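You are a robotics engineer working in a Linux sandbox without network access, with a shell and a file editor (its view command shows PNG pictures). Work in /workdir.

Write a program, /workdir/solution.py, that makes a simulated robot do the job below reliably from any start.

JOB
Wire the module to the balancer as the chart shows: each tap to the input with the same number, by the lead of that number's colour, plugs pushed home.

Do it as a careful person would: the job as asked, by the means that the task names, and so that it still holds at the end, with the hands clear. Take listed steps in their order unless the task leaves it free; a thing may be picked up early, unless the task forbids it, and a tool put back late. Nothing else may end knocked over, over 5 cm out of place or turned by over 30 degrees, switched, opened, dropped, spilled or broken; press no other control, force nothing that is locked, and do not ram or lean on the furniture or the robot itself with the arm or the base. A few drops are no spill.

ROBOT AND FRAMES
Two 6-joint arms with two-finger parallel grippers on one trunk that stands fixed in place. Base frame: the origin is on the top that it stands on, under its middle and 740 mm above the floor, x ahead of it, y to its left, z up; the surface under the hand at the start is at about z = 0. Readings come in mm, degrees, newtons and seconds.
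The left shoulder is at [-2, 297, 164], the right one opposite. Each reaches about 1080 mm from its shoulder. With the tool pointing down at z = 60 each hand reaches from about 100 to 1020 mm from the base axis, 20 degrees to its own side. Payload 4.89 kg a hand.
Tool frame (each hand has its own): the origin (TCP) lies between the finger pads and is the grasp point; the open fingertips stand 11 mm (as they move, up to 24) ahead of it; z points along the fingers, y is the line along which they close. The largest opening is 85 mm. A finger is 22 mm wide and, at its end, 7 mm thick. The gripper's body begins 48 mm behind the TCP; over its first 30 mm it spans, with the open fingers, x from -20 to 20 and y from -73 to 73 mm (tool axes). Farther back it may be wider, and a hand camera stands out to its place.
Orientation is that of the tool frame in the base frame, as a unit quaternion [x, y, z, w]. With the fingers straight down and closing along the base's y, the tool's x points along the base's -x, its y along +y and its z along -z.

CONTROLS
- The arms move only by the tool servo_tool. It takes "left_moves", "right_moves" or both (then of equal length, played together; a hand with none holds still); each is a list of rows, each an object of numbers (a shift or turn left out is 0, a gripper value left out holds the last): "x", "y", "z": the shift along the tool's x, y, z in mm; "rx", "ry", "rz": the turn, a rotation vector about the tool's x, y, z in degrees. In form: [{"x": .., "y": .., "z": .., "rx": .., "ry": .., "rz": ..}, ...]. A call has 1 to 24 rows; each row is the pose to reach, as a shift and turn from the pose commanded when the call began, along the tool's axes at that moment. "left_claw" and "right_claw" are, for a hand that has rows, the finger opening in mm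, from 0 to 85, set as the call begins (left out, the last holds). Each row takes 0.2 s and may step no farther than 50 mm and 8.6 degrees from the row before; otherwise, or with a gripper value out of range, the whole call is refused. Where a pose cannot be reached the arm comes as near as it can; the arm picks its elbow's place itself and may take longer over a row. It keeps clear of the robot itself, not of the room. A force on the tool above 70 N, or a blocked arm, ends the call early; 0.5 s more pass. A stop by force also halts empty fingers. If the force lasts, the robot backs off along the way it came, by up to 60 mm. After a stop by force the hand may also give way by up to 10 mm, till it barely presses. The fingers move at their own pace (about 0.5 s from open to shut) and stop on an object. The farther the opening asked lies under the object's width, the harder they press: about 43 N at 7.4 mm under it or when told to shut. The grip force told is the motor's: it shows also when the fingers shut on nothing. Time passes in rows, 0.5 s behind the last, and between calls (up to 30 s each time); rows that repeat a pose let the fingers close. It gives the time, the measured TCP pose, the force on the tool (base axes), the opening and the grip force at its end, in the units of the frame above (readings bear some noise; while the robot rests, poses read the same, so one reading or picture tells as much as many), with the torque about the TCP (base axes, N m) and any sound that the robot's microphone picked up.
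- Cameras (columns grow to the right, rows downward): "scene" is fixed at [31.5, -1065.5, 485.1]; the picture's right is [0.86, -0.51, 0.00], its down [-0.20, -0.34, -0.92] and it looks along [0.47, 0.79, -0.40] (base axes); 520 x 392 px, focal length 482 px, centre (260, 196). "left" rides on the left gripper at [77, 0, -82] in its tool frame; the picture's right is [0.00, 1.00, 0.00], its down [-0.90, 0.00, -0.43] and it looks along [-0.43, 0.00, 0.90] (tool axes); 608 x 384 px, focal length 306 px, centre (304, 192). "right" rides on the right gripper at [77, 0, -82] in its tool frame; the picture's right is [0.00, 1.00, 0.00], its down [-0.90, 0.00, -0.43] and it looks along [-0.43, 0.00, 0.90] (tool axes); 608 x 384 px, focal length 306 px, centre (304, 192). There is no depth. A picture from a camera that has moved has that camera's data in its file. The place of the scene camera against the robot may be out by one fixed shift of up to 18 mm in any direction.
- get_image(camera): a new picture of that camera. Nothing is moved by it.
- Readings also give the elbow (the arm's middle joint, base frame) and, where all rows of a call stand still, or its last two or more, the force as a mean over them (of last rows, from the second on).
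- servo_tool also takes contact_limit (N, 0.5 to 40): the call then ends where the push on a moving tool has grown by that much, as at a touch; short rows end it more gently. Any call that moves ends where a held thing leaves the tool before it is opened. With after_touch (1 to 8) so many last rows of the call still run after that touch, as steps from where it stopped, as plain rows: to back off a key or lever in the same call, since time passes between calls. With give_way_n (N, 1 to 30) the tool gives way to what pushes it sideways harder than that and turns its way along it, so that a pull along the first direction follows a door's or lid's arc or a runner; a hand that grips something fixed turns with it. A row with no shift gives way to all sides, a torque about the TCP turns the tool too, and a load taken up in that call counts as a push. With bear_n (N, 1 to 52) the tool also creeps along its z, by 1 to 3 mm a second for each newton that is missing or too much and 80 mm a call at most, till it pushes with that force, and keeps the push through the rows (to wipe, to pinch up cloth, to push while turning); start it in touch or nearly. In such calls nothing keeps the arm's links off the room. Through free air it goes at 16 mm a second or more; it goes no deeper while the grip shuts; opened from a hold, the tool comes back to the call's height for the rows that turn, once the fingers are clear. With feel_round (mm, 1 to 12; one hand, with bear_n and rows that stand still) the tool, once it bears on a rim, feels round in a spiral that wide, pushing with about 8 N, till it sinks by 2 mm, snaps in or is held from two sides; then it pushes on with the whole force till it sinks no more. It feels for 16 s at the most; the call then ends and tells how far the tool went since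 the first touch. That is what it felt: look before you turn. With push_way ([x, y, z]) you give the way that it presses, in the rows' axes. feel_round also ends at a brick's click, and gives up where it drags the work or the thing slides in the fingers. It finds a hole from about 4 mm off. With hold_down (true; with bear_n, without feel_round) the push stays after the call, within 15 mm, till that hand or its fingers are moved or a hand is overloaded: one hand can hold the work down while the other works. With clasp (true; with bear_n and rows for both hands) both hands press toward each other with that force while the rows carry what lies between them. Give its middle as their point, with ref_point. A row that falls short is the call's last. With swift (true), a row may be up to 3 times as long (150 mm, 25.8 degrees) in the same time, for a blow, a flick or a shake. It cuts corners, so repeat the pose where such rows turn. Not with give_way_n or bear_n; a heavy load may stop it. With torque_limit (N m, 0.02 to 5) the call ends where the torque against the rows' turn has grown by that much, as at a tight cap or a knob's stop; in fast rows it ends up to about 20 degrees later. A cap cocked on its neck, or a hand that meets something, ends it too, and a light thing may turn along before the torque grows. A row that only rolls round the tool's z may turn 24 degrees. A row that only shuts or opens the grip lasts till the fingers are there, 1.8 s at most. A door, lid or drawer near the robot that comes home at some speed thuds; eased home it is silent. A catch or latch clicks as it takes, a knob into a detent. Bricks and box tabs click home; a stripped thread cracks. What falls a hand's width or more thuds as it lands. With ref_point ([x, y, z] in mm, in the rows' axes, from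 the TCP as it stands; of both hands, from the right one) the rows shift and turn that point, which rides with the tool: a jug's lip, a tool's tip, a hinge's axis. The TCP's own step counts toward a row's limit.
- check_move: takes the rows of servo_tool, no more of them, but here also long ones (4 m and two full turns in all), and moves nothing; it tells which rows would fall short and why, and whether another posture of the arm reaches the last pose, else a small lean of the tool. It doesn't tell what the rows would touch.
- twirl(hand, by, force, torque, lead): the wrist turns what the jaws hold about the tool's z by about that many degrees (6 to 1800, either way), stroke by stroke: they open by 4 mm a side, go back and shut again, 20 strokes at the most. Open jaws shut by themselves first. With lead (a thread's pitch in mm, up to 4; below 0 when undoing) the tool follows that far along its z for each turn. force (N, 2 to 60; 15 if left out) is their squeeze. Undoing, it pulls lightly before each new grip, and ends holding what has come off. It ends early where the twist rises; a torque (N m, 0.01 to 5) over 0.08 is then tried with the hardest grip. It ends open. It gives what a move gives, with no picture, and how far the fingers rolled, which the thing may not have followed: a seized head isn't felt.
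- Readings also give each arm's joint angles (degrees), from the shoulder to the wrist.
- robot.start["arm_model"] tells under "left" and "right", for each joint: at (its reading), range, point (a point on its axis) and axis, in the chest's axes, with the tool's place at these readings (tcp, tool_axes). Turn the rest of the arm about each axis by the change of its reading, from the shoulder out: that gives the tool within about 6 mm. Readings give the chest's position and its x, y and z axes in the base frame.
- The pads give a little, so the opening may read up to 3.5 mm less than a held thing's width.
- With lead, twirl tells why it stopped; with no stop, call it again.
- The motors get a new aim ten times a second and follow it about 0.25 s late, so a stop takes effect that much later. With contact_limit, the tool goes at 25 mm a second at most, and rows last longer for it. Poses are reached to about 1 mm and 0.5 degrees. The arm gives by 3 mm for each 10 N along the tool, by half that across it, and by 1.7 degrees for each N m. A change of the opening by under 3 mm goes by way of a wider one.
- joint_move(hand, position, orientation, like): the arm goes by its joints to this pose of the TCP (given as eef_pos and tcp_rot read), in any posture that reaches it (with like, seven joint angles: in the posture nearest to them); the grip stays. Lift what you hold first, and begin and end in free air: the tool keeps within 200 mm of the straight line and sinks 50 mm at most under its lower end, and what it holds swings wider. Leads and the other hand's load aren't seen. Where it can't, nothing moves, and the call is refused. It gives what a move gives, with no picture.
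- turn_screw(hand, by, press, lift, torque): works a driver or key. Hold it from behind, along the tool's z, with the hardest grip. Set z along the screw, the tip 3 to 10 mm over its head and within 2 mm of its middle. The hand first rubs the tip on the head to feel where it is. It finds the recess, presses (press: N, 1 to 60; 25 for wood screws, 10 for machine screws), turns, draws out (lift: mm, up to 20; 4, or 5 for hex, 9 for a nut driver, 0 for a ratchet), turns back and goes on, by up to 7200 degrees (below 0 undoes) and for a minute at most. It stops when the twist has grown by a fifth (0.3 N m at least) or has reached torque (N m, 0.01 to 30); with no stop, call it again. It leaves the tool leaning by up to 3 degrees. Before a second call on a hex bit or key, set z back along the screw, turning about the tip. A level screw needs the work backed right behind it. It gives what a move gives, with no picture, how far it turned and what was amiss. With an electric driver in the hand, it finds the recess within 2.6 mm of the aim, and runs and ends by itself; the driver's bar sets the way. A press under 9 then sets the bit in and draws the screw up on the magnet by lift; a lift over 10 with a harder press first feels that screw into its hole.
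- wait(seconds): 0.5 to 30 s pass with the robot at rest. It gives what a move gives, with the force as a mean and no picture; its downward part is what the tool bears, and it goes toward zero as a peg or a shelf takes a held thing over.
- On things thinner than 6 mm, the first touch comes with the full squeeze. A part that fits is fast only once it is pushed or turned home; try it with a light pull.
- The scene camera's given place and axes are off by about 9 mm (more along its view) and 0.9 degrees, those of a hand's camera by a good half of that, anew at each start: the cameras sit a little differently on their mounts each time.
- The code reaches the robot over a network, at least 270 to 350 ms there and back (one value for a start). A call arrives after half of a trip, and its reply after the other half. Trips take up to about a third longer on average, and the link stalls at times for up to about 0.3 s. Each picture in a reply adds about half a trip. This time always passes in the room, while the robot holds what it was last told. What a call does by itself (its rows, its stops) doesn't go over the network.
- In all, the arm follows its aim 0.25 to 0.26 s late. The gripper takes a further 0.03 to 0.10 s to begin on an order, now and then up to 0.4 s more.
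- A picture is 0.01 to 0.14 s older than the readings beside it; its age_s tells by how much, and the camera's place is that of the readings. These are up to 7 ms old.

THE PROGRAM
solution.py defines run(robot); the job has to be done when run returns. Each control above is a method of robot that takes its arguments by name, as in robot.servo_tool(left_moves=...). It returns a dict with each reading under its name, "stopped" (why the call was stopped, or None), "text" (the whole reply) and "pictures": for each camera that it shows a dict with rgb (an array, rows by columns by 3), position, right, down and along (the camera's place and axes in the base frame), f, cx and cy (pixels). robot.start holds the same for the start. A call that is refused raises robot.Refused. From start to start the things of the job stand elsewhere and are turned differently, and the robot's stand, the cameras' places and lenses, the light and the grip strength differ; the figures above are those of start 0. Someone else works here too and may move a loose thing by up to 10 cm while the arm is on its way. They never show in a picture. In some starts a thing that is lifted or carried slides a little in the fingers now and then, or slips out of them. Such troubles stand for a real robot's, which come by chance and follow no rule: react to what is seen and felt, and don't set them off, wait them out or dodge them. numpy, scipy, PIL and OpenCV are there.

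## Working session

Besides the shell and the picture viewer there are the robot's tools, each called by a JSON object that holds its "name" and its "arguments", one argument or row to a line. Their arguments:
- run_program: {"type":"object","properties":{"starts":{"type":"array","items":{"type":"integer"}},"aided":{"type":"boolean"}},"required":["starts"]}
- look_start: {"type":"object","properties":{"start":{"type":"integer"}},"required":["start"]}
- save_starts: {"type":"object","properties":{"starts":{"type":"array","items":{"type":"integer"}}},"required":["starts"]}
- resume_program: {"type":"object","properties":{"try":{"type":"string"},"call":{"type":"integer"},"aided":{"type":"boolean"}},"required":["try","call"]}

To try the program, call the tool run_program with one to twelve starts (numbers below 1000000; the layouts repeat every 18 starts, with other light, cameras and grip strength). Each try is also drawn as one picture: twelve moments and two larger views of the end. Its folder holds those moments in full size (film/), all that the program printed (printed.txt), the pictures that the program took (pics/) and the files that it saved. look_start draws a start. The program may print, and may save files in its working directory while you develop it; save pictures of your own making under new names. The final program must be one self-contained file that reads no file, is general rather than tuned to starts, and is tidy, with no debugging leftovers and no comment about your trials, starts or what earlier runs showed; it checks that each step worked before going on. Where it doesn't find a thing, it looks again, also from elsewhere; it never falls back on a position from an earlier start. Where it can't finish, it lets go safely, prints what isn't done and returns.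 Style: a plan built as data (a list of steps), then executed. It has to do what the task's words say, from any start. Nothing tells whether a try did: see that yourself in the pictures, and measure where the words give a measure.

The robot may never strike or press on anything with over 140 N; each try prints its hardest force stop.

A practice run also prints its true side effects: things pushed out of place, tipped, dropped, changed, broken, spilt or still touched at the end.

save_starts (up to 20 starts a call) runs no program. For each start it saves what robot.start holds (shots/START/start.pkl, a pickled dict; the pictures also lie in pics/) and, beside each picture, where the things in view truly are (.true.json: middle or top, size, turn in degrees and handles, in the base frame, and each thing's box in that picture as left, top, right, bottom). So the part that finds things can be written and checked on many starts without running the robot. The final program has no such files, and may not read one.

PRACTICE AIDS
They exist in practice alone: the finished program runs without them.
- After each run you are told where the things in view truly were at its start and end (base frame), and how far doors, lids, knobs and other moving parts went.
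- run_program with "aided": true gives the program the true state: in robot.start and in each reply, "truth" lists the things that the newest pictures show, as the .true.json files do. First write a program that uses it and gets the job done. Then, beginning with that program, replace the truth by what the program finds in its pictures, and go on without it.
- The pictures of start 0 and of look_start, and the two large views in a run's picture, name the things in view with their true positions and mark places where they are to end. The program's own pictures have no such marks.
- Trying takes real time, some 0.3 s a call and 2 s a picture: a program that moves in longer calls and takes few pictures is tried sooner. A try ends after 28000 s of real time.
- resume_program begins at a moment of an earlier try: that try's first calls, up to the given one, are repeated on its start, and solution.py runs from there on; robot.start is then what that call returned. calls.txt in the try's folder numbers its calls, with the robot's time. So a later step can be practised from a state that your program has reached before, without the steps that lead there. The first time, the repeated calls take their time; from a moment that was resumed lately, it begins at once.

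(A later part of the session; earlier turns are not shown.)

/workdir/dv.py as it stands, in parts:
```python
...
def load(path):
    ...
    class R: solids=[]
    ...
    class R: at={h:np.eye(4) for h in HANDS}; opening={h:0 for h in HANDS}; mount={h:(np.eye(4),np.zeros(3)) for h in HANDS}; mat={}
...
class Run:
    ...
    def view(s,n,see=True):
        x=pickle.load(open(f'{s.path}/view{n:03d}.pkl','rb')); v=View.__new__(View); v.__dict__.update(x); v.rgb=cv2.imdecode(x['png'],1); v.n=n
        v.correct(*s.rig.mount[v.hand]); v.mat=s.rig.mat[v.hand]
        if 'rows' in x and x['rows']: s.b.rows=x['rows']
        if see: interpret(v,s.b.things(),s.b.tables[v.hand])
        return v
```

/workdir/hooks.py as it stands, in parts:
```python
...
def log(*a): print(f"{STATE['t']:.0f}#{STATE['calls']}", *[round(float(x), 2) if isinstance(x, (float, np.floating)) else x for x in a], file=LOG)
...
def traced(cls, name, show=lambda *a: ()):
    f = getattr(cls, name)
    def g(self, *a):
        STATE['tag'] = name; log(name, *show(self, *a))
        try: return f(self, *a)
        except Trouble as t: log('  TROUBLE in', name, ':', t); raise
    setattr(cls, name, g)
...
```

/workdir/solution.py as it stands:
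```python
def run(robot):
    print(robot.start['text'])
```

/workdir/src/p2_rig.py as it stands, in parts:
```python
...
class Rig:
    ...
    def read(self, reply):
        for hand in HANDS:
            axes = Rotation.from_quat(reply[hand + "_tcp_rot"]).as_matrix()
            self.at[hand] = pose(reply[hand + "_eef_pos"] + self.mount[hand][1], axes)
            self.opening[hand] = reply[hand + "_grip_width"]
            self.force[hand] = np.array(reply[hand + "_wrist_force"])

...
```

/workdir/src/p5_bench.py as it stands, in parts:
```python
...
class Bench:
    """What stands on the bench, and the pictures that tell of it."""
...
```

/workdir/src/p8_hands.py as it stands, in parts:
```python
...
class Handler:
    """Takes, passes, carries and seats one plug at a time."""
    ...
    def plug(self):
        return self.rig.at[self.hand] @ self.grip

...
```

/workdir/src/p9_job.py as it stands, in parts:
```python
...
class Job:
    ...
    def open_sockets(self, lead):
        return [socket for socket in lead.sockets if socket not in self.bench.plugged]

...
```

```bash
cd /workdir && cat src/p9*.py; cat hooks.py; cat dv.py; cat lg.py; cat build.py lib.py
```

```text
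# ---------------------------------------------------------------- the job

ORDER = (4, 3, 2, 1, 5, 6, 7, 8)
ROUNDS = 4
Step = namedtuple("Step", "title action arguments tries")
Find = namedtuple("Find", "point socket anchor")


class Lead:
    """One lead: its sockets, its colour, and what has been tried on it."""

    def __init__(self, number, colour):
        self.sockets, self.colour = [Socket(box, number) for box in SOCKET_TOP], colour
        self.side = 1 if number < 4 else -1
        self.failures, self.places, self.stuck, self.hints = [], [], None, []

    def setbacks(self, point):
        """The tool poses that have failed on the plug at this point."""
        return [tool for place, tool in self.failures if distance(place, point) < 25]


class Job:
    def __init__(self, robot):
        self.rig = Rig(robot)
        self.bench = Bench(self.rig)
        self.handler = Handler(self.rig, self.bench)
        self.leads, self.views, self.checked = [], [], False

    def find_boxes(self):
        if not self.bench.tables:
            self.bench.find_boxes()

    def read_chart(self):
        if not self.bench.tables:
            raise Trouble("the boxes have not been found")
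        if not self.leads:
            self.leads = [Lead(number, colour) for number, colour in enumerate(self.bench.read_chart())]

    def open_sockets(self, lead):
        return [socket for socket in lead.sockets if socket not in self.bench.plugged]

    def place(self, socket):
        return self.bench.seated(socket)[:3, 3]

    def loose(self, point):
        return all(distance(point, self.place(socket)) > 18 for socket in self.bench.plugged)

    def standing(self, point, slack):
        """Whether a plug with its middle here stands in a hole or a socket."""
        holes = np.vstack([self.bench.holes()] + [self.bench.sockets(box) for box in SOCKET_TOP])
        return np.linalg.norm(holes + UP * BODY[2] - point, axis=1).min() < slack

    def surveys(self, lead):
        """Sets of pictures in which the lead's plugs may show: first its side of the bench, then farther afield."""
        bench, (x, y) = self.bench, self.bench.rows["balancer"][:2]
        for side, eyes in ((lead.side, [(70, 260, 0), (260, 260, 8)]), (lead.side, [(90, 60, 0), (250, 60, 5), (-20, 100, -12)]),
                           (lead.side, [(-10, 330, -15), (130, 470, 0), (300, 420, 15)]), (-lead.side, [(70, 260, 0), (260, 260, 8)])):
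            poses = [looking(np.array([x + ahead, y + side * aside, 390]), lean) for ahead, aside, lean in eyes]
            for hand in HANDS[::side]:
                self.rig.park(OTHER[hand], poses)
                self.views = bench.try_looks(hand, poses)
                if self.views:
                    yield self.views
                    break

    def candidates(self, lead, views):
        """Places where a loose plug of this lead seems to be, the one to take first at the front."""
        bench, sockets = self.bench, self.open_sockets(lead)
        points = lead.hints + bench.standing_spots(views, lead.colour)
        points += [spot for spot, _ in bench.spots(views, lead.colour)
                   if self.loose(spot) and all(distance(spot, point) > 35 for point in points)]
        if len(sockets) == 1:
            anchor = self.place(next(socket for socket in lead.sockets if socket not in sockets))
            return [Find(point, sockets[0], anchor) for point in points if distance(point, anchor) < LEASH + 70][:4]
        options = []
        for rank, point in enumerate(points[:4]):
            other = points[0 if rank else min(1, len(points) - 1)]
            anchor = other if other is not point and self.standing(other, 14) else None
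            cramped = min(thing.gap(point) for thing in bench.things()[:2]) < 60
            cost = 400 * len(lead.setbacks(point)) + 1000 * (rank > 1) - 150 * self.standing(point, 14) - 200 * cramped
            pulls = [max(distance(other, self.place(socket)) - 270, 0) * (1 if anchor is None else 5)
                     + 0.3 * abs(point[0] - self.place(socket)[0]) - 1000 * (distance(point, self.place(socket)) < 14)
                     for socket in sockets]
            options.append((cost + min(pulls), Find(point, sockets[np.argmin(pulls)], anchor)))
        return [find for _, find in sorted(options, key=lambda option: option[0])]

    def study(self, lead, point):
        """Look closely at a place.  Gives the pose of the lead's plug there and the pictures, or None."""
        bench, views, standing = self.bench, [], self.standing(point, 1)
        for count in range(1, 6):
            views.append(bench.close_look(point, views))
            if count > 1 and not standing:
                spots = [spot for spot, _ in bench.spots(views, lead.colour, 2)
                         if distance(spot[:2], point[:2]) < 60 and self.loose(spot)]
                if not spots and count > 2:
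                    return None
                point = spots[0] if spots else point
            if count > 2:
                holes = np.vstack([bench.holes()] + [self.place(socket) - UP * BODY[2] for socket in self.open_sockets(lead)])
                fit = fit_plug(views, lead.colour, point, bench.things(), holes)
                quality = fit.quality + 0.28 * (self.standing(fit.T[:3, 3], 4) and fit.T[2, 2] < -0.95)
                if quality < 0.4 or not self.loose(fit.T[:3, 3]):
                    return None
                if quality > 0.5 and (fit.lead > 0.025 or count == 5):
                    return fit.T, views
        return None

    def locate(self, lead):
        """Find a loose plug of the lead.  Gives its pose, the close pictures of it, and what was found from afar."""
        empty = []
        for views in self.surveys(lead):
            if not empty and not self.bench.follow_module(views):
                self.bench.find_module_again()
            for find in self.candidates(lead, views):
                if all(distance(find.point, point) > 20 for point in empty):
                    with contextlib.suppress(Trouble):
                        found = self.study(lead, find.point)
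                        if found is not None:
                            return *found, find
                    empty.append(find.point)
        self.call_for_tow(lead, np.mean([self.place(socket) for socket in lead.sockets], axis=0) * [1, 1, 0])
        raise Trouble("no loose plug of it was found")

    def call_for_tow(self, lead, point):
        """Have the lead's other plug taken next, out of its socket if need be, to drag this one into the open."""
        lead.stuck = point
        for socket in lead.sockets:
            if self.bench.plugged.pop(socket, None):
                lead.hints = [self.place(socket)]

    def choose(self, lead, T, views, find):
        """The best grasp, and whether the plug can go to the socket from it without being laid down."""
        handler, setbacks, best = self.handler, lead.setbacks(T[:3, 3]), (-np.inf, None, False)
        in_reach = find.anchor is None or distance(find.anchor, self.place(find.socket) + UP * 70) < LEASH
        takers = {hand: bool(handler.receiving_grips(OTHER[hand], find.socket)) for hand in HANDS}
        for reach in (60, 120):
            for grasp in rank_grasps(self.rig, T, *clutter(views, T, lead.colour, reach), reach > 60):
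                if grasp.merit <= best[0]:
                    break
                way = handler.seating(grasp.hand, inverse(grasp.T) @ T, find.socket) if grasp.kind == "top" else None
                direct = in_reach and (way is not None or grasp.kind == "pin" and takers[grasp.hand])
                cost = (way[1] if way else 0) + (4 * len(setbacks) if direct else 9 * (grasp.kind in PINCHED))
                cost += 5 * sum(distance(grasp.T[:3, 3], tool[:3, 3]) < 10 and angle_between(grasp.T, tool) < 20 for tool in setbacks)
                best = max(best, (grasp.merit - cost, grasp, direct), key=lambda option: option[0])
            if best[0] > -9:
                break
        return best[1:]

    def connect(self, lead):
        """Take a loose plug of the lead and seat it or, if it lies badly, lay it down in a better place."""
        handler = self.handler
        T, views, find = self.locate(lead)
        point, lead.hints, self.checked = T[:3, 3], [], False
        grasp, direct = self.choose(lead, T, views, find)
        if grasp is None or len(lead.setbacks(point)) % 4 == 3:
            lead.failures.append((point, T))
            self.call_for_tow(lead, point)
            raise Trouble("its plug cannot be taken where it lies")
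        towing = lead.stuck is not None and distance(lead.stuck, point) > 40 and len(self.open_sockets(lead)) == 2
        try:
            handler.take(grasp, T, lead.colour, None if towing else find.anchor)
            if towing:
                handler.tow(lead.stuck, lead.side)
            lead.stuck = None
            if not direct:
                return self.lay_down(lead, point)
            if grasp.kind == "pin":
                handler.hand_over(find.socket)
            handler.insert(find.socket)
            self.bench.plugged[find.socket] = lead.colour
        except Trouble:
            lead.failures.append((point, grasp.T))
            if handler.hand is not None and handler.holds():
                with contextlib.suppress(Trouble):
                    self.lay_down(lead, point)
            raise

    def lay_down(self, lead, origin):
        handler = self.handler
        load = self.rig.loads[handler.hand]
        place = self.bench.free_place(self.views, lead.colour, origin, load, handler.hand, lead.places + [origin])
        lead.places.append(place)
        handler.put_down(place, origin if load.anchor is None else load.anchor)

    def wire(self, number):
        if not self.leads:
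            raise Trouble("the chart has not been read")
        lead = self.leads[number - 1]
        for _ in range(6):
            if self.open_sockets(lead):
                self.connect(lead)
        if self.open_sockets(lead):
            raise Trouble("its plug does not come to lie well")

    def check(self):
        """Press on every seated plug; one that is not there any more counts as loose again."""
        if self.bench.plugged and not self.checked:
            self.bench.find_module_again()
            missing = [socket for socket in sorted(self.bench.plugged) if not self.handler.press(socket)]
            for socket in missing:
                del self.bench.plugged[socket]
            self.checked = True

    def retire(self):
        for hand in HANDS:
            self.rig.travel(hand, PARKING[hand][0], 85)

    def undone(self):
        if not self.leads:
            return ["all of the wiring"]
        return [f"{lead.colour} lead to the {socket.box}" for lead in self.leads for socket in self.open_sockets(lead)]

    def execute(self, step):
        for _ in range(step.tries):
            try:
                return step.action(self, *step.arguments)
            except Trouble as trouble:
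                print(f"{step.title}: {trouble}")
                if self.handler.hand is not None:
                    with contextlib.suppress(Trouble):
                        self.handler.give_up()


def run(robot):
    plan = [Step("find the boxes", Job.find_boxes, (), 2), Step("read the chart", Job.read_chart, (), 2)]
    plan += [Step(f"wire lead {number}", Job.wire, (number,), 7) for number in ORDER]
    plan += [Step("press every plug home", Job.check, (), 2), Step("clear the hands", Job.retire, (), 3)]
    job = Job(robot)
    for _ in range(ROUNDS):
        for step in plan:
            job.execute(step)
        if not job.undone():
            print("All eight leads are wired.")
            return
    print("Not done:", ", ".join(job.undone()))


import pickle, time, sys
np.set_printoptions(precision=1, suppress=True, linewidth=200)
LOG = open('log.txt', 'w', buffering=1); STATE = dict(t=0, truth=[], n=0, calls=0, tag='')
def log(*a): print(f"{STATE['t']:.0f}#{STATE['calls']}", *[round(float(x), 2) if isinstance(x, (float, np.floating)) else x for x in a], file=LOG)
def pack(v, tag):
    d = {k: x for k, x in v.__dict__.items() if k not in ('shares', 'known_depth', 'faces', 'rgb')}; d['png'] = cv2.imencode('.png', v.rgb)[1]; d['tag'] = tag; return d
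class Spy:
    def __init__(s, robot): s.robot, s.start, s.Refused = robot, robot.start, robot.Refused
    def __getattr__(s, name):
        def call(**k):
            r = getattr(s.robot, name)(**k); STATE['calls'] += 1; STATE['t'] = r.get('t', STATE['t'])
            if r.get('truth'): STATE['truth'] = r['truth']
            extra = [l[:230] for l in r['text'].split('\n') if l and not l.startswith(('t:', 'left', 'right', 'chest', 'stops so', 'hardest'))]
            if name != 'get_image' and extra:
                h = 'left' if 'left_moves' in k else 'right'
                log('   .', h[0], np.array(r[h + '_eef_pos']), 'F', r[h + '_wrist_force'], 'w', r[h + '_grip_width'], *[e.replace('the force on the tool changed by as much as was asked', 'LIMIT').split('; the commanded')[0] for e in extra])
            return r
        return call
def true_near(T, colour):
    c = carry(T, [0, 0, 9]); tr = STATE['truth']; tr = tr if isinstance(tr, list) else tr.get('things', [])
    P = [np.array(x['centre']) for x in tr if x['name'].startswith(colour + ' plug')]
    P = [p - c for p in P if distance(p, c) < 25]
    return ('true-est', P[0]) if P else ()
_look = Bench.look
def look(self, hand, T=None):
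    v = _look(self, hand, T); v.n = STATE['n']; STATE['n'] += 1
    with open(f'view{v.n:03d}.pkl', 'wb') as f: pickle.dump(dict(pack(v, STATE['tag']), rows=dict(self.rows), t=STATE['t']), f)
    return v
Bench.look = look
_fit_held = fit_held
def fit_held(views, colour, tool, grip, kind):
    g, q = _fit_held(views, colour, tool, grip, kind)
    log('  held', colour, kind, [v.n for v in views], 'q', q, 'tip moved', carry(g, [0, 0, 34]) - carry(grip, [0, 0, 34]), 'deg', angle_between(g, grip), *true_near(tool @ g, colour))
    with open('fits.pkl', 'ab') as f: pickle.dump(dict(what='held', views=[v.n for v in views], colour=colour, tool=tool, grip=grip, kind=kind, T=tool @ g, q=q), f)
    return g, q
_fit_plug = fit_plug
def fit_plug(views, colour, point, things, holes):
    fit = _fit_plug(views, colour, point, things, holes)
    log('  fit', colour, [v.n for v in views], fit.T[:3, 3], 'q', fit.quality, 'lead', fit.lead, 'pin z', fit.T[2, 2], 'boot z', fit.T[2, 0], *true_near(fit.T, colour))
    with open('fits.pkl', 'ab') as f: pickle.dump(dict(what='fit', views=[v.n for v in views], colour=colour, point=point, T=fit.T, q=fit.quality), f)
    return fit
_furnish = Bench.furnish
def furnish(self):
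    _furnish(self); pickle.dump(dict(rows=self.rows, chart=self.chart, mounts=self.rig.mount, mat=self.rig.mat), open('bench.pkl', 'wb'))
Bench.furnish = furnish
def traced(cls, name, show=lambda *a: ()):
    f = getattr(cls, name)
    def g(self, *a):
        STATE['tag'] = name; log(name, *show(self, *a))
        try: return f(self, *a)
        except Trouble as t: log('  TROUBLE in', name, ':', t); raise
    setattr(cls, name, g)
traced(Job, 'connect', lambda s, l: ('=====', l.colour, list(l.seated)))
traced(Job, 'study', lambda s, l, p: (p,))
traced(Handler, 'take', lambda s, g, T, c, a: (g.kind, g.hand, 'merit', g.merit, 'open', g.opening, 'slant', np.degrees(np.arccos(-g.T[2, 2])), 'anchor', a))
traced(Handler, 'hand_over'); traced(Handler, 'insert', lambda s, k: (k,)); traced(Handler, 'put_down', lambda s, p, o: (p,)); traced(Handler, 'give_up')
_press = Handler.press
def press(self, k): r = _press(self, k); log('press', k, r); return r
Handler.press = press
_push = Handler.push_in
def push_in(self, home): r = _push(self, home); log('  pushed', r, self.plug()[:3, 3] - home[:3, 3]); return r
Handler.push_in = push_in
_run = run
def run(robot):
    try: _run(Spy(robot))
    finally: log('cpu', time.process_time())
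from lib import *
import pickle
def load(path):
    d=pickle.load(open(path,'rb')); vs=[]
    for x in d['views']:
        v=View.__new__(View); v.__dict__.update(x); vs.append(v)
        if 'png' in x: v.rgb=cv2.imdecode(x['png'],1)
    for h in HANDS:
        m=[np.median(v.rgb[:240:4,::4],axis=(0,1)) for v in vs[:13] if v.hand==h]
        for v in vs:
            if v.hand==h and not hasattr(v,'mat'): v.mat=np.median(m,axis=0)
    d['views']=vs; return d
def sheet(ims,out,cols,sc=1,labels=None):
    ims=[cv2.resize(np.ascontiguousarray(i),None,fx=sc,fy=sc,interpolation=cv2.INTER_CUBIC if sc>1 else cv2.INTER_AREA) for i in ims]
    H=max(i.shape[0] for i in ims);W=max(i.shape[1] for i in ims)
    rows=(len(ims)+cols-1)//cols
    M=np.zeros((rows*H,cols*W,3),np.uint8)
    for k,i in enumerate(ims):
        if i.ndim==2: i=np.dstack([i]*3)
        i=i.copy()
        if labels: cv2.putText(i,str(labels[k]),(3,12),0,0.4,(255,0,255),1)
        M[k//cols*H:k//cols*H+i.shape[0],k%cols*W:k%cols*W+i.shape[1]]=i
    cv2.imwrite(out,M[...,::-1])
def ortho(v,x0,x1,y0,y1,z,res=1.0,grid=50):
    xs=np.arange(x1,x0,-res); ys=np.arange(y1,y0,-res)
    X,Y=np.meshgrid(xs,ys,indexing='ij')
    p=v.project(np.dstack([X,Y,np.full_like(X,z)])).astype(np.float32)
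    im=cv2.remap(v.rgb,p[...,0],p[...,1],cv2.INTER_CUBIC)
    if grid:
        for x in range(int(np.ceil(x0/grid))*grid,int(x1),grid):
            r=int((x1-x)/res); im[min(r,len(xs)-1),::4]=(255,0,0); cv2.putText(im,str(x),(0,r),0,0.35,(255,255,0),1)
        for y in range(int(np.ceil(y0/grid))*grid,int(y1),grid):
            c=int((y1-y)/res); im[::4,min(c,len(ys)-1)]=(255,0,0); cv2.putText(im,str(y),(c,im.shape[0]-3),0,0.35,(255,255,0),1)
    return im
def draw_box(im,v,b,col=(255,0,255),sc=1):
    c=b.corners()
    for i in range(8):
        for j in range(i+1,8):
            if bin(i^j).count('1')==1:
                P=c[i]+np.linspace(0,1,12)[:,None]*(c[j]-c[i]); P=P[v.depth(P)>20]
                if len(P)>1: cv2.polylines(im,[np.round(((v.project(P)+.5)*sc-.5)*16).astype(np.int32)],False,col,1,cv2.LINE_AA,4)
import json,glob
def truth(s):
    out=[]
    for f in sorted(glob.glob(f'/workdir/shots/{s%18}/pics/*.true.json')):
        t=json.load(open(f)); t=t if isinstance(t,list) else t['things']
        for x in t:
            if 'plug' in x['name'] and not any(distance(x['centre'],o['centre'])<3 for o in out): out.append(x)
    return out
def scatter(sets,xr,yr,size=600,step=(.1,.1)):
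    im=np.full((size,size,3),235,np.uint8)
    fx=lambda x:((x-xr[0])/(xr[1]-xr[0])*(size-1)); fy=lambda y:((yr[1]-y)/(yr[1]-yr[0])*(size-1))
    for x in np.arange(np.ceil(xr[0]/step[0])*step[0],xr[1],step[0]): im[:,int(fx(x))]=200; cv2.putText(im,f'{x:.2g}' if abs(x)>1e-6 else '0',(int(fx(x)),size-3),0,.35,(0,0,0))
    for y in np.arange(np.ceil(yr[0]/step[1])*step[1],yr[1],step[1]): im[int(fy(y))]=200; cv2.putText(im,f'{y:.2g}' if abs(y)>1e-6 else '0',(0,int(fy(y))),0,.35,(0,0,0))
    for x,y,c in sets:
        X=np.clip(fx(x),0,size-2).astype(int);Y=np.clip(fy(y),0,size-2).astype(int)
        for a in (0,1):
            for b in (0,1): im[Y+a,X+b]=c
    return im
PAINT=dict(black=(0,0,0),brown=(120,70,30),red=(230,0,0),orange=(255,130,0),yellow=(220,220,0),green=(0,170,0),blue=(0,0,255),white=(255,0,255),gold=(0,230,230),mat=(130,160,190),teal=(0,110,110),grey=(140,140,140))

def bench_of(d):
    class R: solids=[]
    b=Bench(R()); b.rows=d['rows']; b.chart=d.get('chart'); b.furnish(); V=d['views']
    for h in HANDS:
        b.tables[h]=paint_table(np.median(np.vstack([v.rgb[:240:4,::4].reshape(-1,3) for v in V[:13] if v.hand==h]),axis=0))
    b.see=lambda vs:[(interpret(v,b.things(),b.tables[v.hand]),v)[1] for v in vs]
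    v=b.see([v for v in V if v.tag=='chart'][:1])
    if v and b.chart is None:
        b.try_looks=lambda h,P:v
        try: b.order=b.read_chart()
        except Trouble as t: b.order=t
    return b
def groups(d):
    G={}
    for v in d['views']:
        if isinstance(v.tag,tuple): G.setdefault(v.tag[:2],[]).append(v)
    return G
def crop(v,im,P,mm=45,size=180):
    c=v.project(P); s=size/(2*mm*v.f/v.depth(P)); M=np.array([[s,0,size/2-s*c[0]],[0,s,size/2-s*c[1]]])
    return cv2.warpAffine(im,M,(size,size),flags=cv2.INTER_CUBIC),M
def show(v):
    pal=np.array([PAINT[k] for k in PAINTS]+[(200,200,200)],float)
    return np.clip(v.shares/255.@pal+(1-v.shares.sum(2,keepdims=True)/255.)*255,0,255).astype(np.uint8)
np.set_printoptions(precision=2,suppress=True,linewidth=200)

def from_png(f,hand):
    j=json.load(open(f[:-3]+'json')); j['rgb']=cv2.imread(f)[...,::-1].copy()
    class R: at={h:np.eye(4) for h in HANDS}; opening={h:0 for h in HANDS}; mount={h:(np.eye(4),np.zeros(3)) for h in HANDS}; mat={}
    return View(hand,j,R)
def draw_plug(v,T,P=None,mm=40,size=150,im=None):
    im,M=crop(v,v.rgb if im is None else im,T[:3,3] if P is None else P,mm,size); im=im.copy()
    px=lambda Q:np.round((v.project(carry(T,np.array(Q,float)))@M[:,:2].T+M[:,2])*16).astype(np.int32)
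    c=Box(np.eye(4),2*BODY).corners(); eye=carry(inverse(T),v.eye); hid=int(np.argmin(c@np.sign(eye)))
    for i in range(8):
        for j in range(i+1,8):
            if bin(i^j).count('1')==1 and hid not in(i,j): cv2.polylines(im,[px([c[i],c[j]])],False,(255,0,255),1,cv2.LINE_AA,4)
    cv2.polylines(im,[px([[0,0,16],[0,0,34]])],False,(0,255,255),1,cv2.LINE_AA,4); cv2.polylines(im,[px([[7.5,0,8],[20,0,8]])],False,(0,255,0),1,cv2.LINE_AA,4)
    return im

class Run:
        import os
        s.path=path if os.path.exists(path) else glob.glob(f'/workdir/runs/*{path}')[0]; d=pickle.load(open(s.path+'/bench.pkl','rb')); s.d=d
        rig=Rig.__new__(Rig); rig.holding=set(); rig.mat=d['mat']; rig.mount=d['mounts']; s.rig=rig
        b=s.b=Bench(rig); b.rows=d['rows']; b.chart=d['chart']; b.furnish(); b.tables={h:paint_table(m) for h,m in d['mat'].items()}
        s.fits=[]
        if os.path.exists(s.path+'/fits.pkl'):
          with open(s.path+'/fits.pkl','rb') as f:
            while True:
                try: s.fits.append(pickle.load(f))
                except EOFError: break
    def view(s,n,see=True):
        x=pickle.load(open(f'{s.path}/view{n:03d}.pkl','rb')); v=View.__new__(View); v.__dict__.update(x); v.rgb=cv2.imdecode(x['png'],1); v.n=n
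        v.correct(*s.rig.mount[v.hand]); v.mat=s.rig.mat[v.hand]
        if 'rows' in x and x['rows']: s.b.rows=x['rows']
        if see: interpret(v,s.b.things(),s.b.tables[v.hand])
        return v
import sys,re,glob
f=glob.glob(f'/workdir/runs/*{sys.argv[1]}/log.txt')[0]; a,b=(int(sys.argv[2]),int(sys.argv[3])) if len(sys.argv)>3 else (0,1e9)
last=""
for l in open(f):
    m=re.match(r'(\d+)#',l)
    if not m or not a<=int(m[1])<=b or 'TROUBLE in connect' in l and '-c' not in sys.argv and last==l.split(' : ')[-1]: continue
    last=l.split(' : ')[-1]
    l=re.sub(r'\s+',' ',l).replace('[ ','[').replace(' ]',']').replace('Socket(box=','').replace('number=','').replace('stopped in row','row').replace(' (left hand)','').replace(' (right hand)','').replace('TROUBLE in','!!').replace('tip moved','tip').replace('true-est','te').replace('anchor None','').replace("'",'')
    l=re.sub(r'(?<![\d.])(-?\d{2,})\.\d*',r'\1',l)
    print(l[:200])
import sys,glob
parts=sorted(glob.glob('/workdir/src/p*.py'))+sys.argv[1:]
open('/workdir/solution.py','w').write(''.join(open(p).read() for p in parts))
import glob as _g
for _p in sorted(_g.glob('/workdir/src/p*.py')): exec(compile(open(_p).read(),_p,'exec'))
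```

```bash
cd /workdir && python3 - <<'E'
import re
s=open('hooks.py').read()
s=s.replace("""not l.startswith(('t:', 'left', 'right', 'chest', 'stops so', 'hardest'))]""","""not l.startswith(('t:', 'left_', 'right_', 'chest', 'stops so', 'hardest'))]""")
s=s.replace("""('=====', l.colour, list(l.seated)))""","""('=====', l.colour, [k.box for k in s.open_sockets(l)], 'stuck', l.stuck))""")
s=s.replace("""traced(Handler, 'hand_over');""","""traced(Handler, 'receive', lambda s, k, g: (s.plug()[:3, 3],)); traced(Handler, 'tow', lambda s, p, side: (p,)); traced(Bench, 'find_module_again'); traced(Rig, 'loosen', lambda s, h: (h,))
_shut = Handler.shut
def shut(self, hand, kind): r = _shut(self, hand, kind); r or log('  shut', hand, kind, self.rig.opening[hand]); return r
Handler.shut = shut
_follow = Bench.follow_module
def follow_module(self, views):
    old = self.rows['module'].copy(); r = _follow(self, views); d = (self.rows['module'] - old) * [1, 1, 57.3]
    if not r or np.abs(d).max() > 1: log('  module', r, d)
    return r
Bench.follow_module = follow_module
_label = Bench.label_seen
def label_seen(self, view):
    r = _label(self, view); log('  label', view.n, None if r is None else (r - self.rows['module']) * [1, 1, 57.3]); return r
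Bench.label_seen = label_seen
_travel = Rig.travel
def travel(self, hand, goal, claw=None):
    try: return _travel(self, hand, goal, claw)
    except NoWay:
        if hand in self.loads or self.loads:
            log('  noway', hand, goal[:3, 3], 'from', self.aim[hand][:3, 3])
            with open('noway.pkl', 'ab') as f: pickle.dump(dict(t=STATE['t'], hand=hand, goal=goal, claw=claw, aim=dict(self.aim), opening=dict(self.opening), loads={h: tuple(l) for h, l in self.loads.items()}), f)
        raise
Rig.travel = travel
traced(Handler, 'hand_over');""")
s=s.replace("log('  pushed', r, self.plug()[:3, 3] - home[:3, 3])","log('  pushed', r, self.plug()[:3, 3] - home[:3, 3], 'boot', int(np.degrees(np.arctan2(home[1, 0], home[0, 0]))))")
open('hooks.py','w').write(s)
s=open('dv.py').read()
s=s.replace("""    class R: solids=[]
    b=Bench(R());""","""    b=Bench(bare_rig());""")
s=s.replace("""def bench_of(d):""","""def bare_rig():
    rig=Rig.__new__(Rig); rig.solids,rig.loose,rig.aside,rig.loads,rig.mat=[],[],{},{},{}; rig.random=np.random.default_rng(0)
    rig.at={h:PARKING[h][0] for h in HANDS}; rig.aim=dict(rig.at); rig.opening={h:85 for h in HANDS}; return rig
def bench_of(d):""")
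s=s.replace("rig=Rig.__new__(Rig); rig.holding=set(); rig.mat","rig=bare_rig(); rig.mat")
open('dv.py','w').write(s)
E
python3 build.py hooks.py && python3 -m pyflakes solution.py 2>&1 | head; python3 -c "import lib"; cat t2.py; cat t5.py; ls runs; python3 - <<'E'
import pickle
f=pickle.load(open('/workdir/fits.pkl','rb')); print(type(f),len(f)); 
k=list(f.items())[0] if isinstance(f,dict) else f[0]; print(k)
d=pickle.load(open('/workdir/shots/0/start.pkl','rb')); print(d.keys())
E
```

```text
python3.13: No module named pyflakes
from dv import *
import time,sys
ims=[];lab=[];errs=[]
for s in map(int,sys.argv[1:]):
  d=load(f'runs/010_start{s}/data.pkl'); b=bench_of(d); tr=truth(s); line=''
  for key,V in groups(d).items():
    b.see(V); t=time.process_time(); sp=[x for x in b.spots(V,key[0]) if distance(x[0][:2],V[0].tag[2][:2])<45]
    if not sp: line+=f'{key} none; '; continue
    f=fit_plug(V,key[0],sp[0][0],b.things(),b.holes()); t=time.process_time()-t
    c=carry(f.T,[0,0,9.]); tt=[x for x in tr if key[0] in x['name'] and distance(x['centre'],c)<25]
    e=(c-tt[0]['centre']) if tt else None
    if tt: errs.append(e)
    line+=f"{key[0]}{key[1]} q{f.quality:.2f} l{f.lead:.2f} "+(f"{np.round(e).astype(int).tolist()} t{np.degrees(np.arccos(abs(f.T[2,2])))-tt[0]['tilt']:.0f}" if tt else '')+'; '
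    ims+=[draw_plug(v,f.T,size=150,mm=36) for v in V]; lab+=[f'{s} {key[0]} {f.quality:.2f}']+['']*(len(V)-1)
  print(s,line,round(t,2))
print(np.median(errs,0),np.median(np.abs(errs),0))
sheet(ims,'v/a.png',12,1,lab)
from dv import *
import pickle,time,sys
from collections import Counter
F=pickle.load(open('fits.pkl','rb'))
rig=Rig.__new__(Rig); C=Counter(); low=[]; t=time.process_time()
for o in F:
    rig.solids=o['solids']; G=rank_grasps(rig,o['T'],o['pts'],o['own']); g=G[0] if G else None; C[g and g.kind]+=1
    if not g or g.merit<-2: low.append((o,g))
print(C,len(low),(time.process_time()-t)/len(F))
def draw_grasp(v,T,g,pts,own,mm=50,size=180):
    im,M=crop(v,v.rgb,T[:3,3],mm,size); im=draw_plug(v,T,None,mm,size)
    px=lambda Q:np.round((v.project(Q)@M[:,:2].T+M[:,2])).astype(np.int32)
    for (x,y),o in zip(px(pts)[::3],own[::3]):
        if 0<=x<size and 0<=y<size: im[y,x]=(255,255,255) if o else (0,255,255)
    if g:
      for s in(-1,1): cv2.polylines(im,[px(carry(g.T,[[x,s*(g.opening/2+y),TIP] for x,y in((-11,0),(11,0),(11,6.5),(-11,6.5))]))],True,(255,0,0),1)
    return im
ims=[];lab=[];D={}
a,b=map(int,sys.argv[1:3])
for o,g in low[a:b]:
    if o['s'] not in D: D={o['s']:groups(load(f"runs/010_start{o['s']}/data.pkl"))}
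    V=D[o['s']][o['key']]
    ims+=[draw_grasp(v,o['T'],g,o['pts'],o['own'],50,200) for v in V[:2]]; lab+=[f"{o['s']} {o['key'][0]} {g and g.kind} {g and round(g.merit,1)}",f'{g and g.hand} {g and round(np.degrees(np.arccos(-g.T[2,2])))}']
sheet(ims,'v/a.png',8,1,lab)
003_start0
004_start0
005_start0
005_start13
005_start2
005_start9
006_start0
007_start0
008_start0
009_start0
009_start1
009_start10
009_start11
009_start2
009_start3
009_start4
009_start5
009_start6
009_start7
009_start8
009_start9
010_start0
010_start12
010_start14
010_start15
010_start16
010_start17
010_start3
010_start4
010_start5
010_start7
011_start0
011_start4
012_start4
013_start0
013_start14
013_start3
013_start4
013_start5
013_start7
014_start4
<class 'list'> 117
{'s': 0, 'key': ('yellow', 0), 'T': array([[ 9.53697055e-01, -1.53139399e-01, -2.58863386e-01,
         2.07718040e+02],
       [-2.42565012e-01,  1.17263239e-01, -9.63022091e-01,
        -4.73752448e+02],
       [ 1.77831783e-01,  9.81222532e-01,  7.46873456e-02,
         7.24091327e+00],
       [ 0.00000000e+00,  0.00000000e+00,  0.00000000e+00,
         1.00000000e+00]]), 'q': np.float64(0.7133131759412192), 'lead': np.float64(0.07031820613772279), 'pts': array([[ 217.71804013, -485.75244774,    8.        ],
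       [ 217.71804013, -485.75244774,   10.        ],
       [ 217.71804013, -485.75244774,   12.        ],
       [ 217.71804013, -485.75244774,   14.        ],
       [ 217.71804013, -483.75244774,    6.        ],
       [ 217.71804013, -483.75244774,    8.        ],
       [ 217.71804013, -483.75244774,   10.        ],
       [ 217.71804013, -483.75244774,   12.        ],
       [ 217.71804013, -481.75244774,    2.        ],
       [ 217.71804013, -481.75244774,    4.        ],
       [ 217.71804013, -481.75244774,    6.        ],
       [ 217.71804013, -481.75244774,    8.        ],
       [ 217.71804013, -479.75244774,    6.        ],
       [ 219.71804013, -485.75244774,    8.        ],
       [ 219.71804013, -485.75244774,   10.        ],
       [ 219.71804013, -485.75244774,   12.        ],
       [ 219.71804013, -485.75244774,   14.        ],
       [ 219.71804013, -485.75244774,   16.        ],
       [ 219.71804013, -485.75244774,   18.        ],
       [ 219.71804013, -483.75244774,    6.        ],
       [ 219.71804013, -483.75244774,    8.        ],
       [ 219.71804013, -483.75244774,   10.        ],
       [ 219.71804013, -483.75244774,   12.        ],
       [ 219.71804013, -483.75244774,   14.        ],
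       [ 219.71804013, -483.75244774,   16.        ],
       [ 219.71804013, -481.75244774,    4.        ],
       [ 219.71804013, -481.75244774,    6.        ],
       [ 219.71804013, -481.75244774,    8.        ],
       [ 219.71804013, -481.75244774,   10.        ],
       [ 219.71804013, -481.75244774,   12.        ],
       [ 219.71804013, -481.75244774,   14.        ],
       [ 219.71804013, -479.75244774,    6.        ],
       [ 219.71804013, -479.75244774,    8.        ],
       [ 219.71804013, -479.75244774,   10.        ],
       [ 221.71804013, -485.75244774,    8.        ],
       [ 221.71804013, -485.75244774,   10.        ],
       [ 221.71804013, -485.75244774,   12.        ],
       [ 221.71804013, -485.75244774,   14.        ],
       [ 221.71804013, -485.75244774,   16.        ],
       [ 221.71804013, -485.75244774,   18.        ],
       [ 221.71804013, -483.75244774,    6.        ],
       [ 221.71804013, -483.75244774,    8.        ],
       [ 221.71804013, -483.75244774,   10.        ],
       [ 221.71804013, -483.75244774,   12.        ],
       [ 221.71804013, -483.75244774,   14.        ],
       [ 221.71804013, -481.75244774,    6.        ],
       [ 221.71804013, -481.75244774,    8.        ],
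       [ 221.71804013, -481.75244774,   10.        ],
       [ 221.71804013, -481.75244774,   12.        ],
       [ 223.71804013, -485.75244774,   10.        ],
       [ 223.71804013, -485.75244774,   12.        ],
       [ 223.71804013, -485.75244774,   14.        ],
       [ 223.71804013, -483.75244774,    6.        ],
       [ 223.71804013, -483.75244774,    8.        ],
       [ 223.71804013, -483.75244774,   10.        ],
       [ 223.71804013, -483.75244774,   12.        ],
       [ 223.71804013, -481.75244774,   10.        ],
       [ 225.71804013, -485.75244774,   10.        ],
       [ 225.71804013, -485.75244774,   12.        ],
       [ 225.71804013, -485.75244774,   14.        ],
       [ 225.71804013, -483.75244774,    6.        ],
       [ 225.71804013, -483.75244774,    8.        ],
       [ 225.71804013, -483.75244774,   10.        ],
       [ 227.71804013, -485.75244774,   10.        ],
       [ 227.71804013, -485.75244774,   12.        ],
       [ 227.71804013, -485.75244774,   14.        ],
       [ 227.71804013, -483.75244774,    6.        ],
       [ 227.71804013, -483.75244774,    8.        ],
       [ 227.71804013, -483.75244774,   10.        ],
       [ 229.71804013, -485.75244774,   10.        ],
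       [ 229.71804013, -485.75244774,   12.        ],
       [ 229.71804013, -485.75244774,   14.        ],
       [ 229.71804013, -485.75244774,   16.        ],
       [ 229.71804013, -483.75244774,   10.        ],
       [ 231.71804013, -487.75244774,   14.        ],
       [ 231.71804013, -485.75244774,   12.        ],
       [ 231.71804013, -485.75244774,   14.        ],
       [ 231.71804013, -485.75244774,   16.        ],
       [ 231.71804013, -485.75244774,   18.        ],
       [ 233.71804013, -487.75244774,   16.        ],
       [ 233.71804013, -485.75244774,   14.        ],
       [ 233.71804013, -485.75244774,   16.        ],
       [ 233.71804013, -485.75244774,   18.        ],
       [ 233.71804013, -485.75244774,   20.        ],
       [ 233.71804013, -485.75244774,   22.        ],
       [ 235.71804013, -487.75244774,   22.        ],
       [ 235.71804013, -485.75244774,   18.        ],
       [ 235.71804013, -485.75244774,   20.        ],
       [ 235.71804013, -485.75244774,   22.        ],
       [ 235.71804013, -485.75244774,   24.        ],
       [ 235.71804013, -485.75244774,   26.        ],
       [ 235.71804013, -485.75244774,   28.        ],
       [ 237.71804013, -487.75244774,   24.        ],
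       [ 237.71804013, -487.75244774,   26.        ],
       [ 237.71804013, -485.75244774,   22.        ],
       [ 237.71804013, -485.75244774,   24.        ],
       [ 237.71804013, -485.75244774,   26.        ],
       [ 237.71804013, -485.75244774,   28.        ],
       [ 237.71804013, -485.75244774,   30.        ],
       [ 239.71804013, -487.75244774,   26.        ],
       [ 239.71804013, -487.75244774,   28.        ],
       [ 239.71804013, -485.75244774,   26.        ],
       [ 239.71804013, -485.75244774,   28.        ],
       [ 239.71804013, -485.75244774,   30.        ],
       [ 241.71804013, -487.75244774,   28.        ],
       [ 241.71804013, -487.75244774,   30.        ],
       [ 241.71804013, -487.75244774,   32.        ],
       [ 241.71804013, -487.75244774,   34.        ],
       [ 241.71804013, -485.75244774,   26.        ],
       [ 241.71804013, -485.75244774,   28.        ],
       [ 241.71804013, -485.75244774,   30.        ],
       [ 241.71804013, -485.75244774,   32.        ],
       [ 243.71804013, -487.75244774,   30.        ],
       [ 243.71804013, -487.75244774,   32.        ],
       [ 243.71804013, -487.75244774,   34.        ],
       [ 243.71804013, -485.75244774,   26.        ],
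       [ 243.71804013, -485.75244774,   28.        ],
       [ 243.71804013, -485.75244774,   30.        ],
       [ 243.71804013, -485.75244774,   32.        ],
       [ 245.71804013, -487.75244774,   30.        ],
       [ 245.71804013, -487.75244774,   32.        ],
       [ 245.71804013, -487.75244774,   34.        ],
       [ 245.71804013, -487.75244774,   36.        ],
       [ 245.71804013, -487.75244774,   38.        ],
       [ 245.71804013, -485.75244774,   28.        ],
       [ 245.71804013, -485.75244774,   30.        ],
       [ 245.71804013, -485.75244774,   32.        ],
       [ 247.71804013, -487.75244774,   30.        ],
       [ 247.71804013, -487.75244774,   32.        ],
       [ 247.71804013, -487.75244774,   34.        ],
       [ 247.71804013, -485.75244774,   28.        ],
       [ 247.71804013, -485.75244774,   30.        ],
       [ 247.71804013, -485.75244774,   32.        ],
       [ 249.71804013, -487.75244774,   32.        ],
       [ 249.71804013, -487.75244774,   34.        ],
       [ 249.71804013, -487.75244774,   36.        ],
       [ 249.71804013, -485.75244774,   30.        ],
       [ 249.71804013, -485.75244774,   32.        ],
       [ 251.71804013, -487.75244774,   32.        ],
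       [ 251.71804013, -487.75244774,   34.        ],
       [ 251.71804013, -487.75244774,   36.        ],
       [ 251.71804013, -485.75244774,   30.        ],
       [ 251.71804013, -485.75244774,   32.        ],
       [ 253.71804013, -487.75244774,   32.        ],
       [ 253.71804013, -487.75244774,   34.        ],
       [ 253.71804013, -487.75244774,   36.        ],
       [ 253.71804013, -485.75244774,   30.        ],
       [ 253.71804013, -485.75244774,   32.        ],
       [ 255.71804013, -487.75244774,   34.        ],
       [ 255.71804013, -485.75244774,   30.        ],
       [ 255.71804013, -485.75244774,   32.        ]]), 'own': array([ True,  True,  True,  True,  True,  True,  True,  True,  True,
        True,  True,  True,  True,  True,  True,  True,  True,  True,
        True,  True,  True,  True,  True,  True,  True,  True,  True,
        True,  True,  True,  True,  True,  True,  True,  True,  True,
        True,  True,  True,  True,  True,  True,  True,  True,  True,
        True,  True,  True,  True,  True,  True,  True,  True,  True,
        True,  True,  True,  True,  True,  True,  True,  True,  True,
        True,  True,  True,  True,  True,  True,  True,  True,  True,
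        True,  True,  True,  True,  True,  True,  True,  True,  True,
        True,  True,  True,  True,  True,  True,  True,  True,  True,
        True,  True,  True,  True,  True,  True,  True,  True,  True,
        True,  True,  True,  True,  True,  True,  True,  True,  True,
        True,  True,  True,  True,  True,  True,  True,  True,  True,
        True,  True,  True,  True,  True,  True,  True,  True,  True,
        True,  True,  True,  True,  True,  True,  True,  True,  True,
        True,  True,  True,  True,  True,  True,  True,  True,  True,
        True,  True,  True,  True,  True,  True,  True]), 'solids': [<lib.Box object at 0x7f3eb0e6c550>, <lib.Box object at 0x7f3eb0e6c690>, <lib.Box object at 0x7f3eb1116b10>, <lib.Box object at 0x7f3eb1116190>, <lib.Box object at 0x7f3eb1bd3410>, <lib.Box object at 0x7f3eb1bf6690>, <lib.Box object at 0x7f3eb1bf67a0>, <lib.Box object at 0x7f3eb0e64050>, <lib.Box object at 0x7f3eb0e64150>, <lib.Box object at 0x7f3ecb54c6e0>, <lib.Box object at 0x7f3eb1122f30>, <lib.Box object at 0x7f3ec857dd30>, <lib.Box object at 0x7f3eb0de92b0>]}
dict_keys(['stopped', 'text', 't', 'left_eef_pos', 'left_tcp_rot', 'left_wrist_force', 'left_ft_torque', 'left_grip_width', 'left_grip_force', 'left_joint angles', 'left_elbow', 'right_eef_pos', 'right_tcp_rot', 'right_wrist_force', 'right_ft_torque', 'right_grip_width', 'right_grip_force', 'right_joint angles', 'right_elbow', 'chest position', 'chest axes', 'pictures', 'arm_model'])
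```

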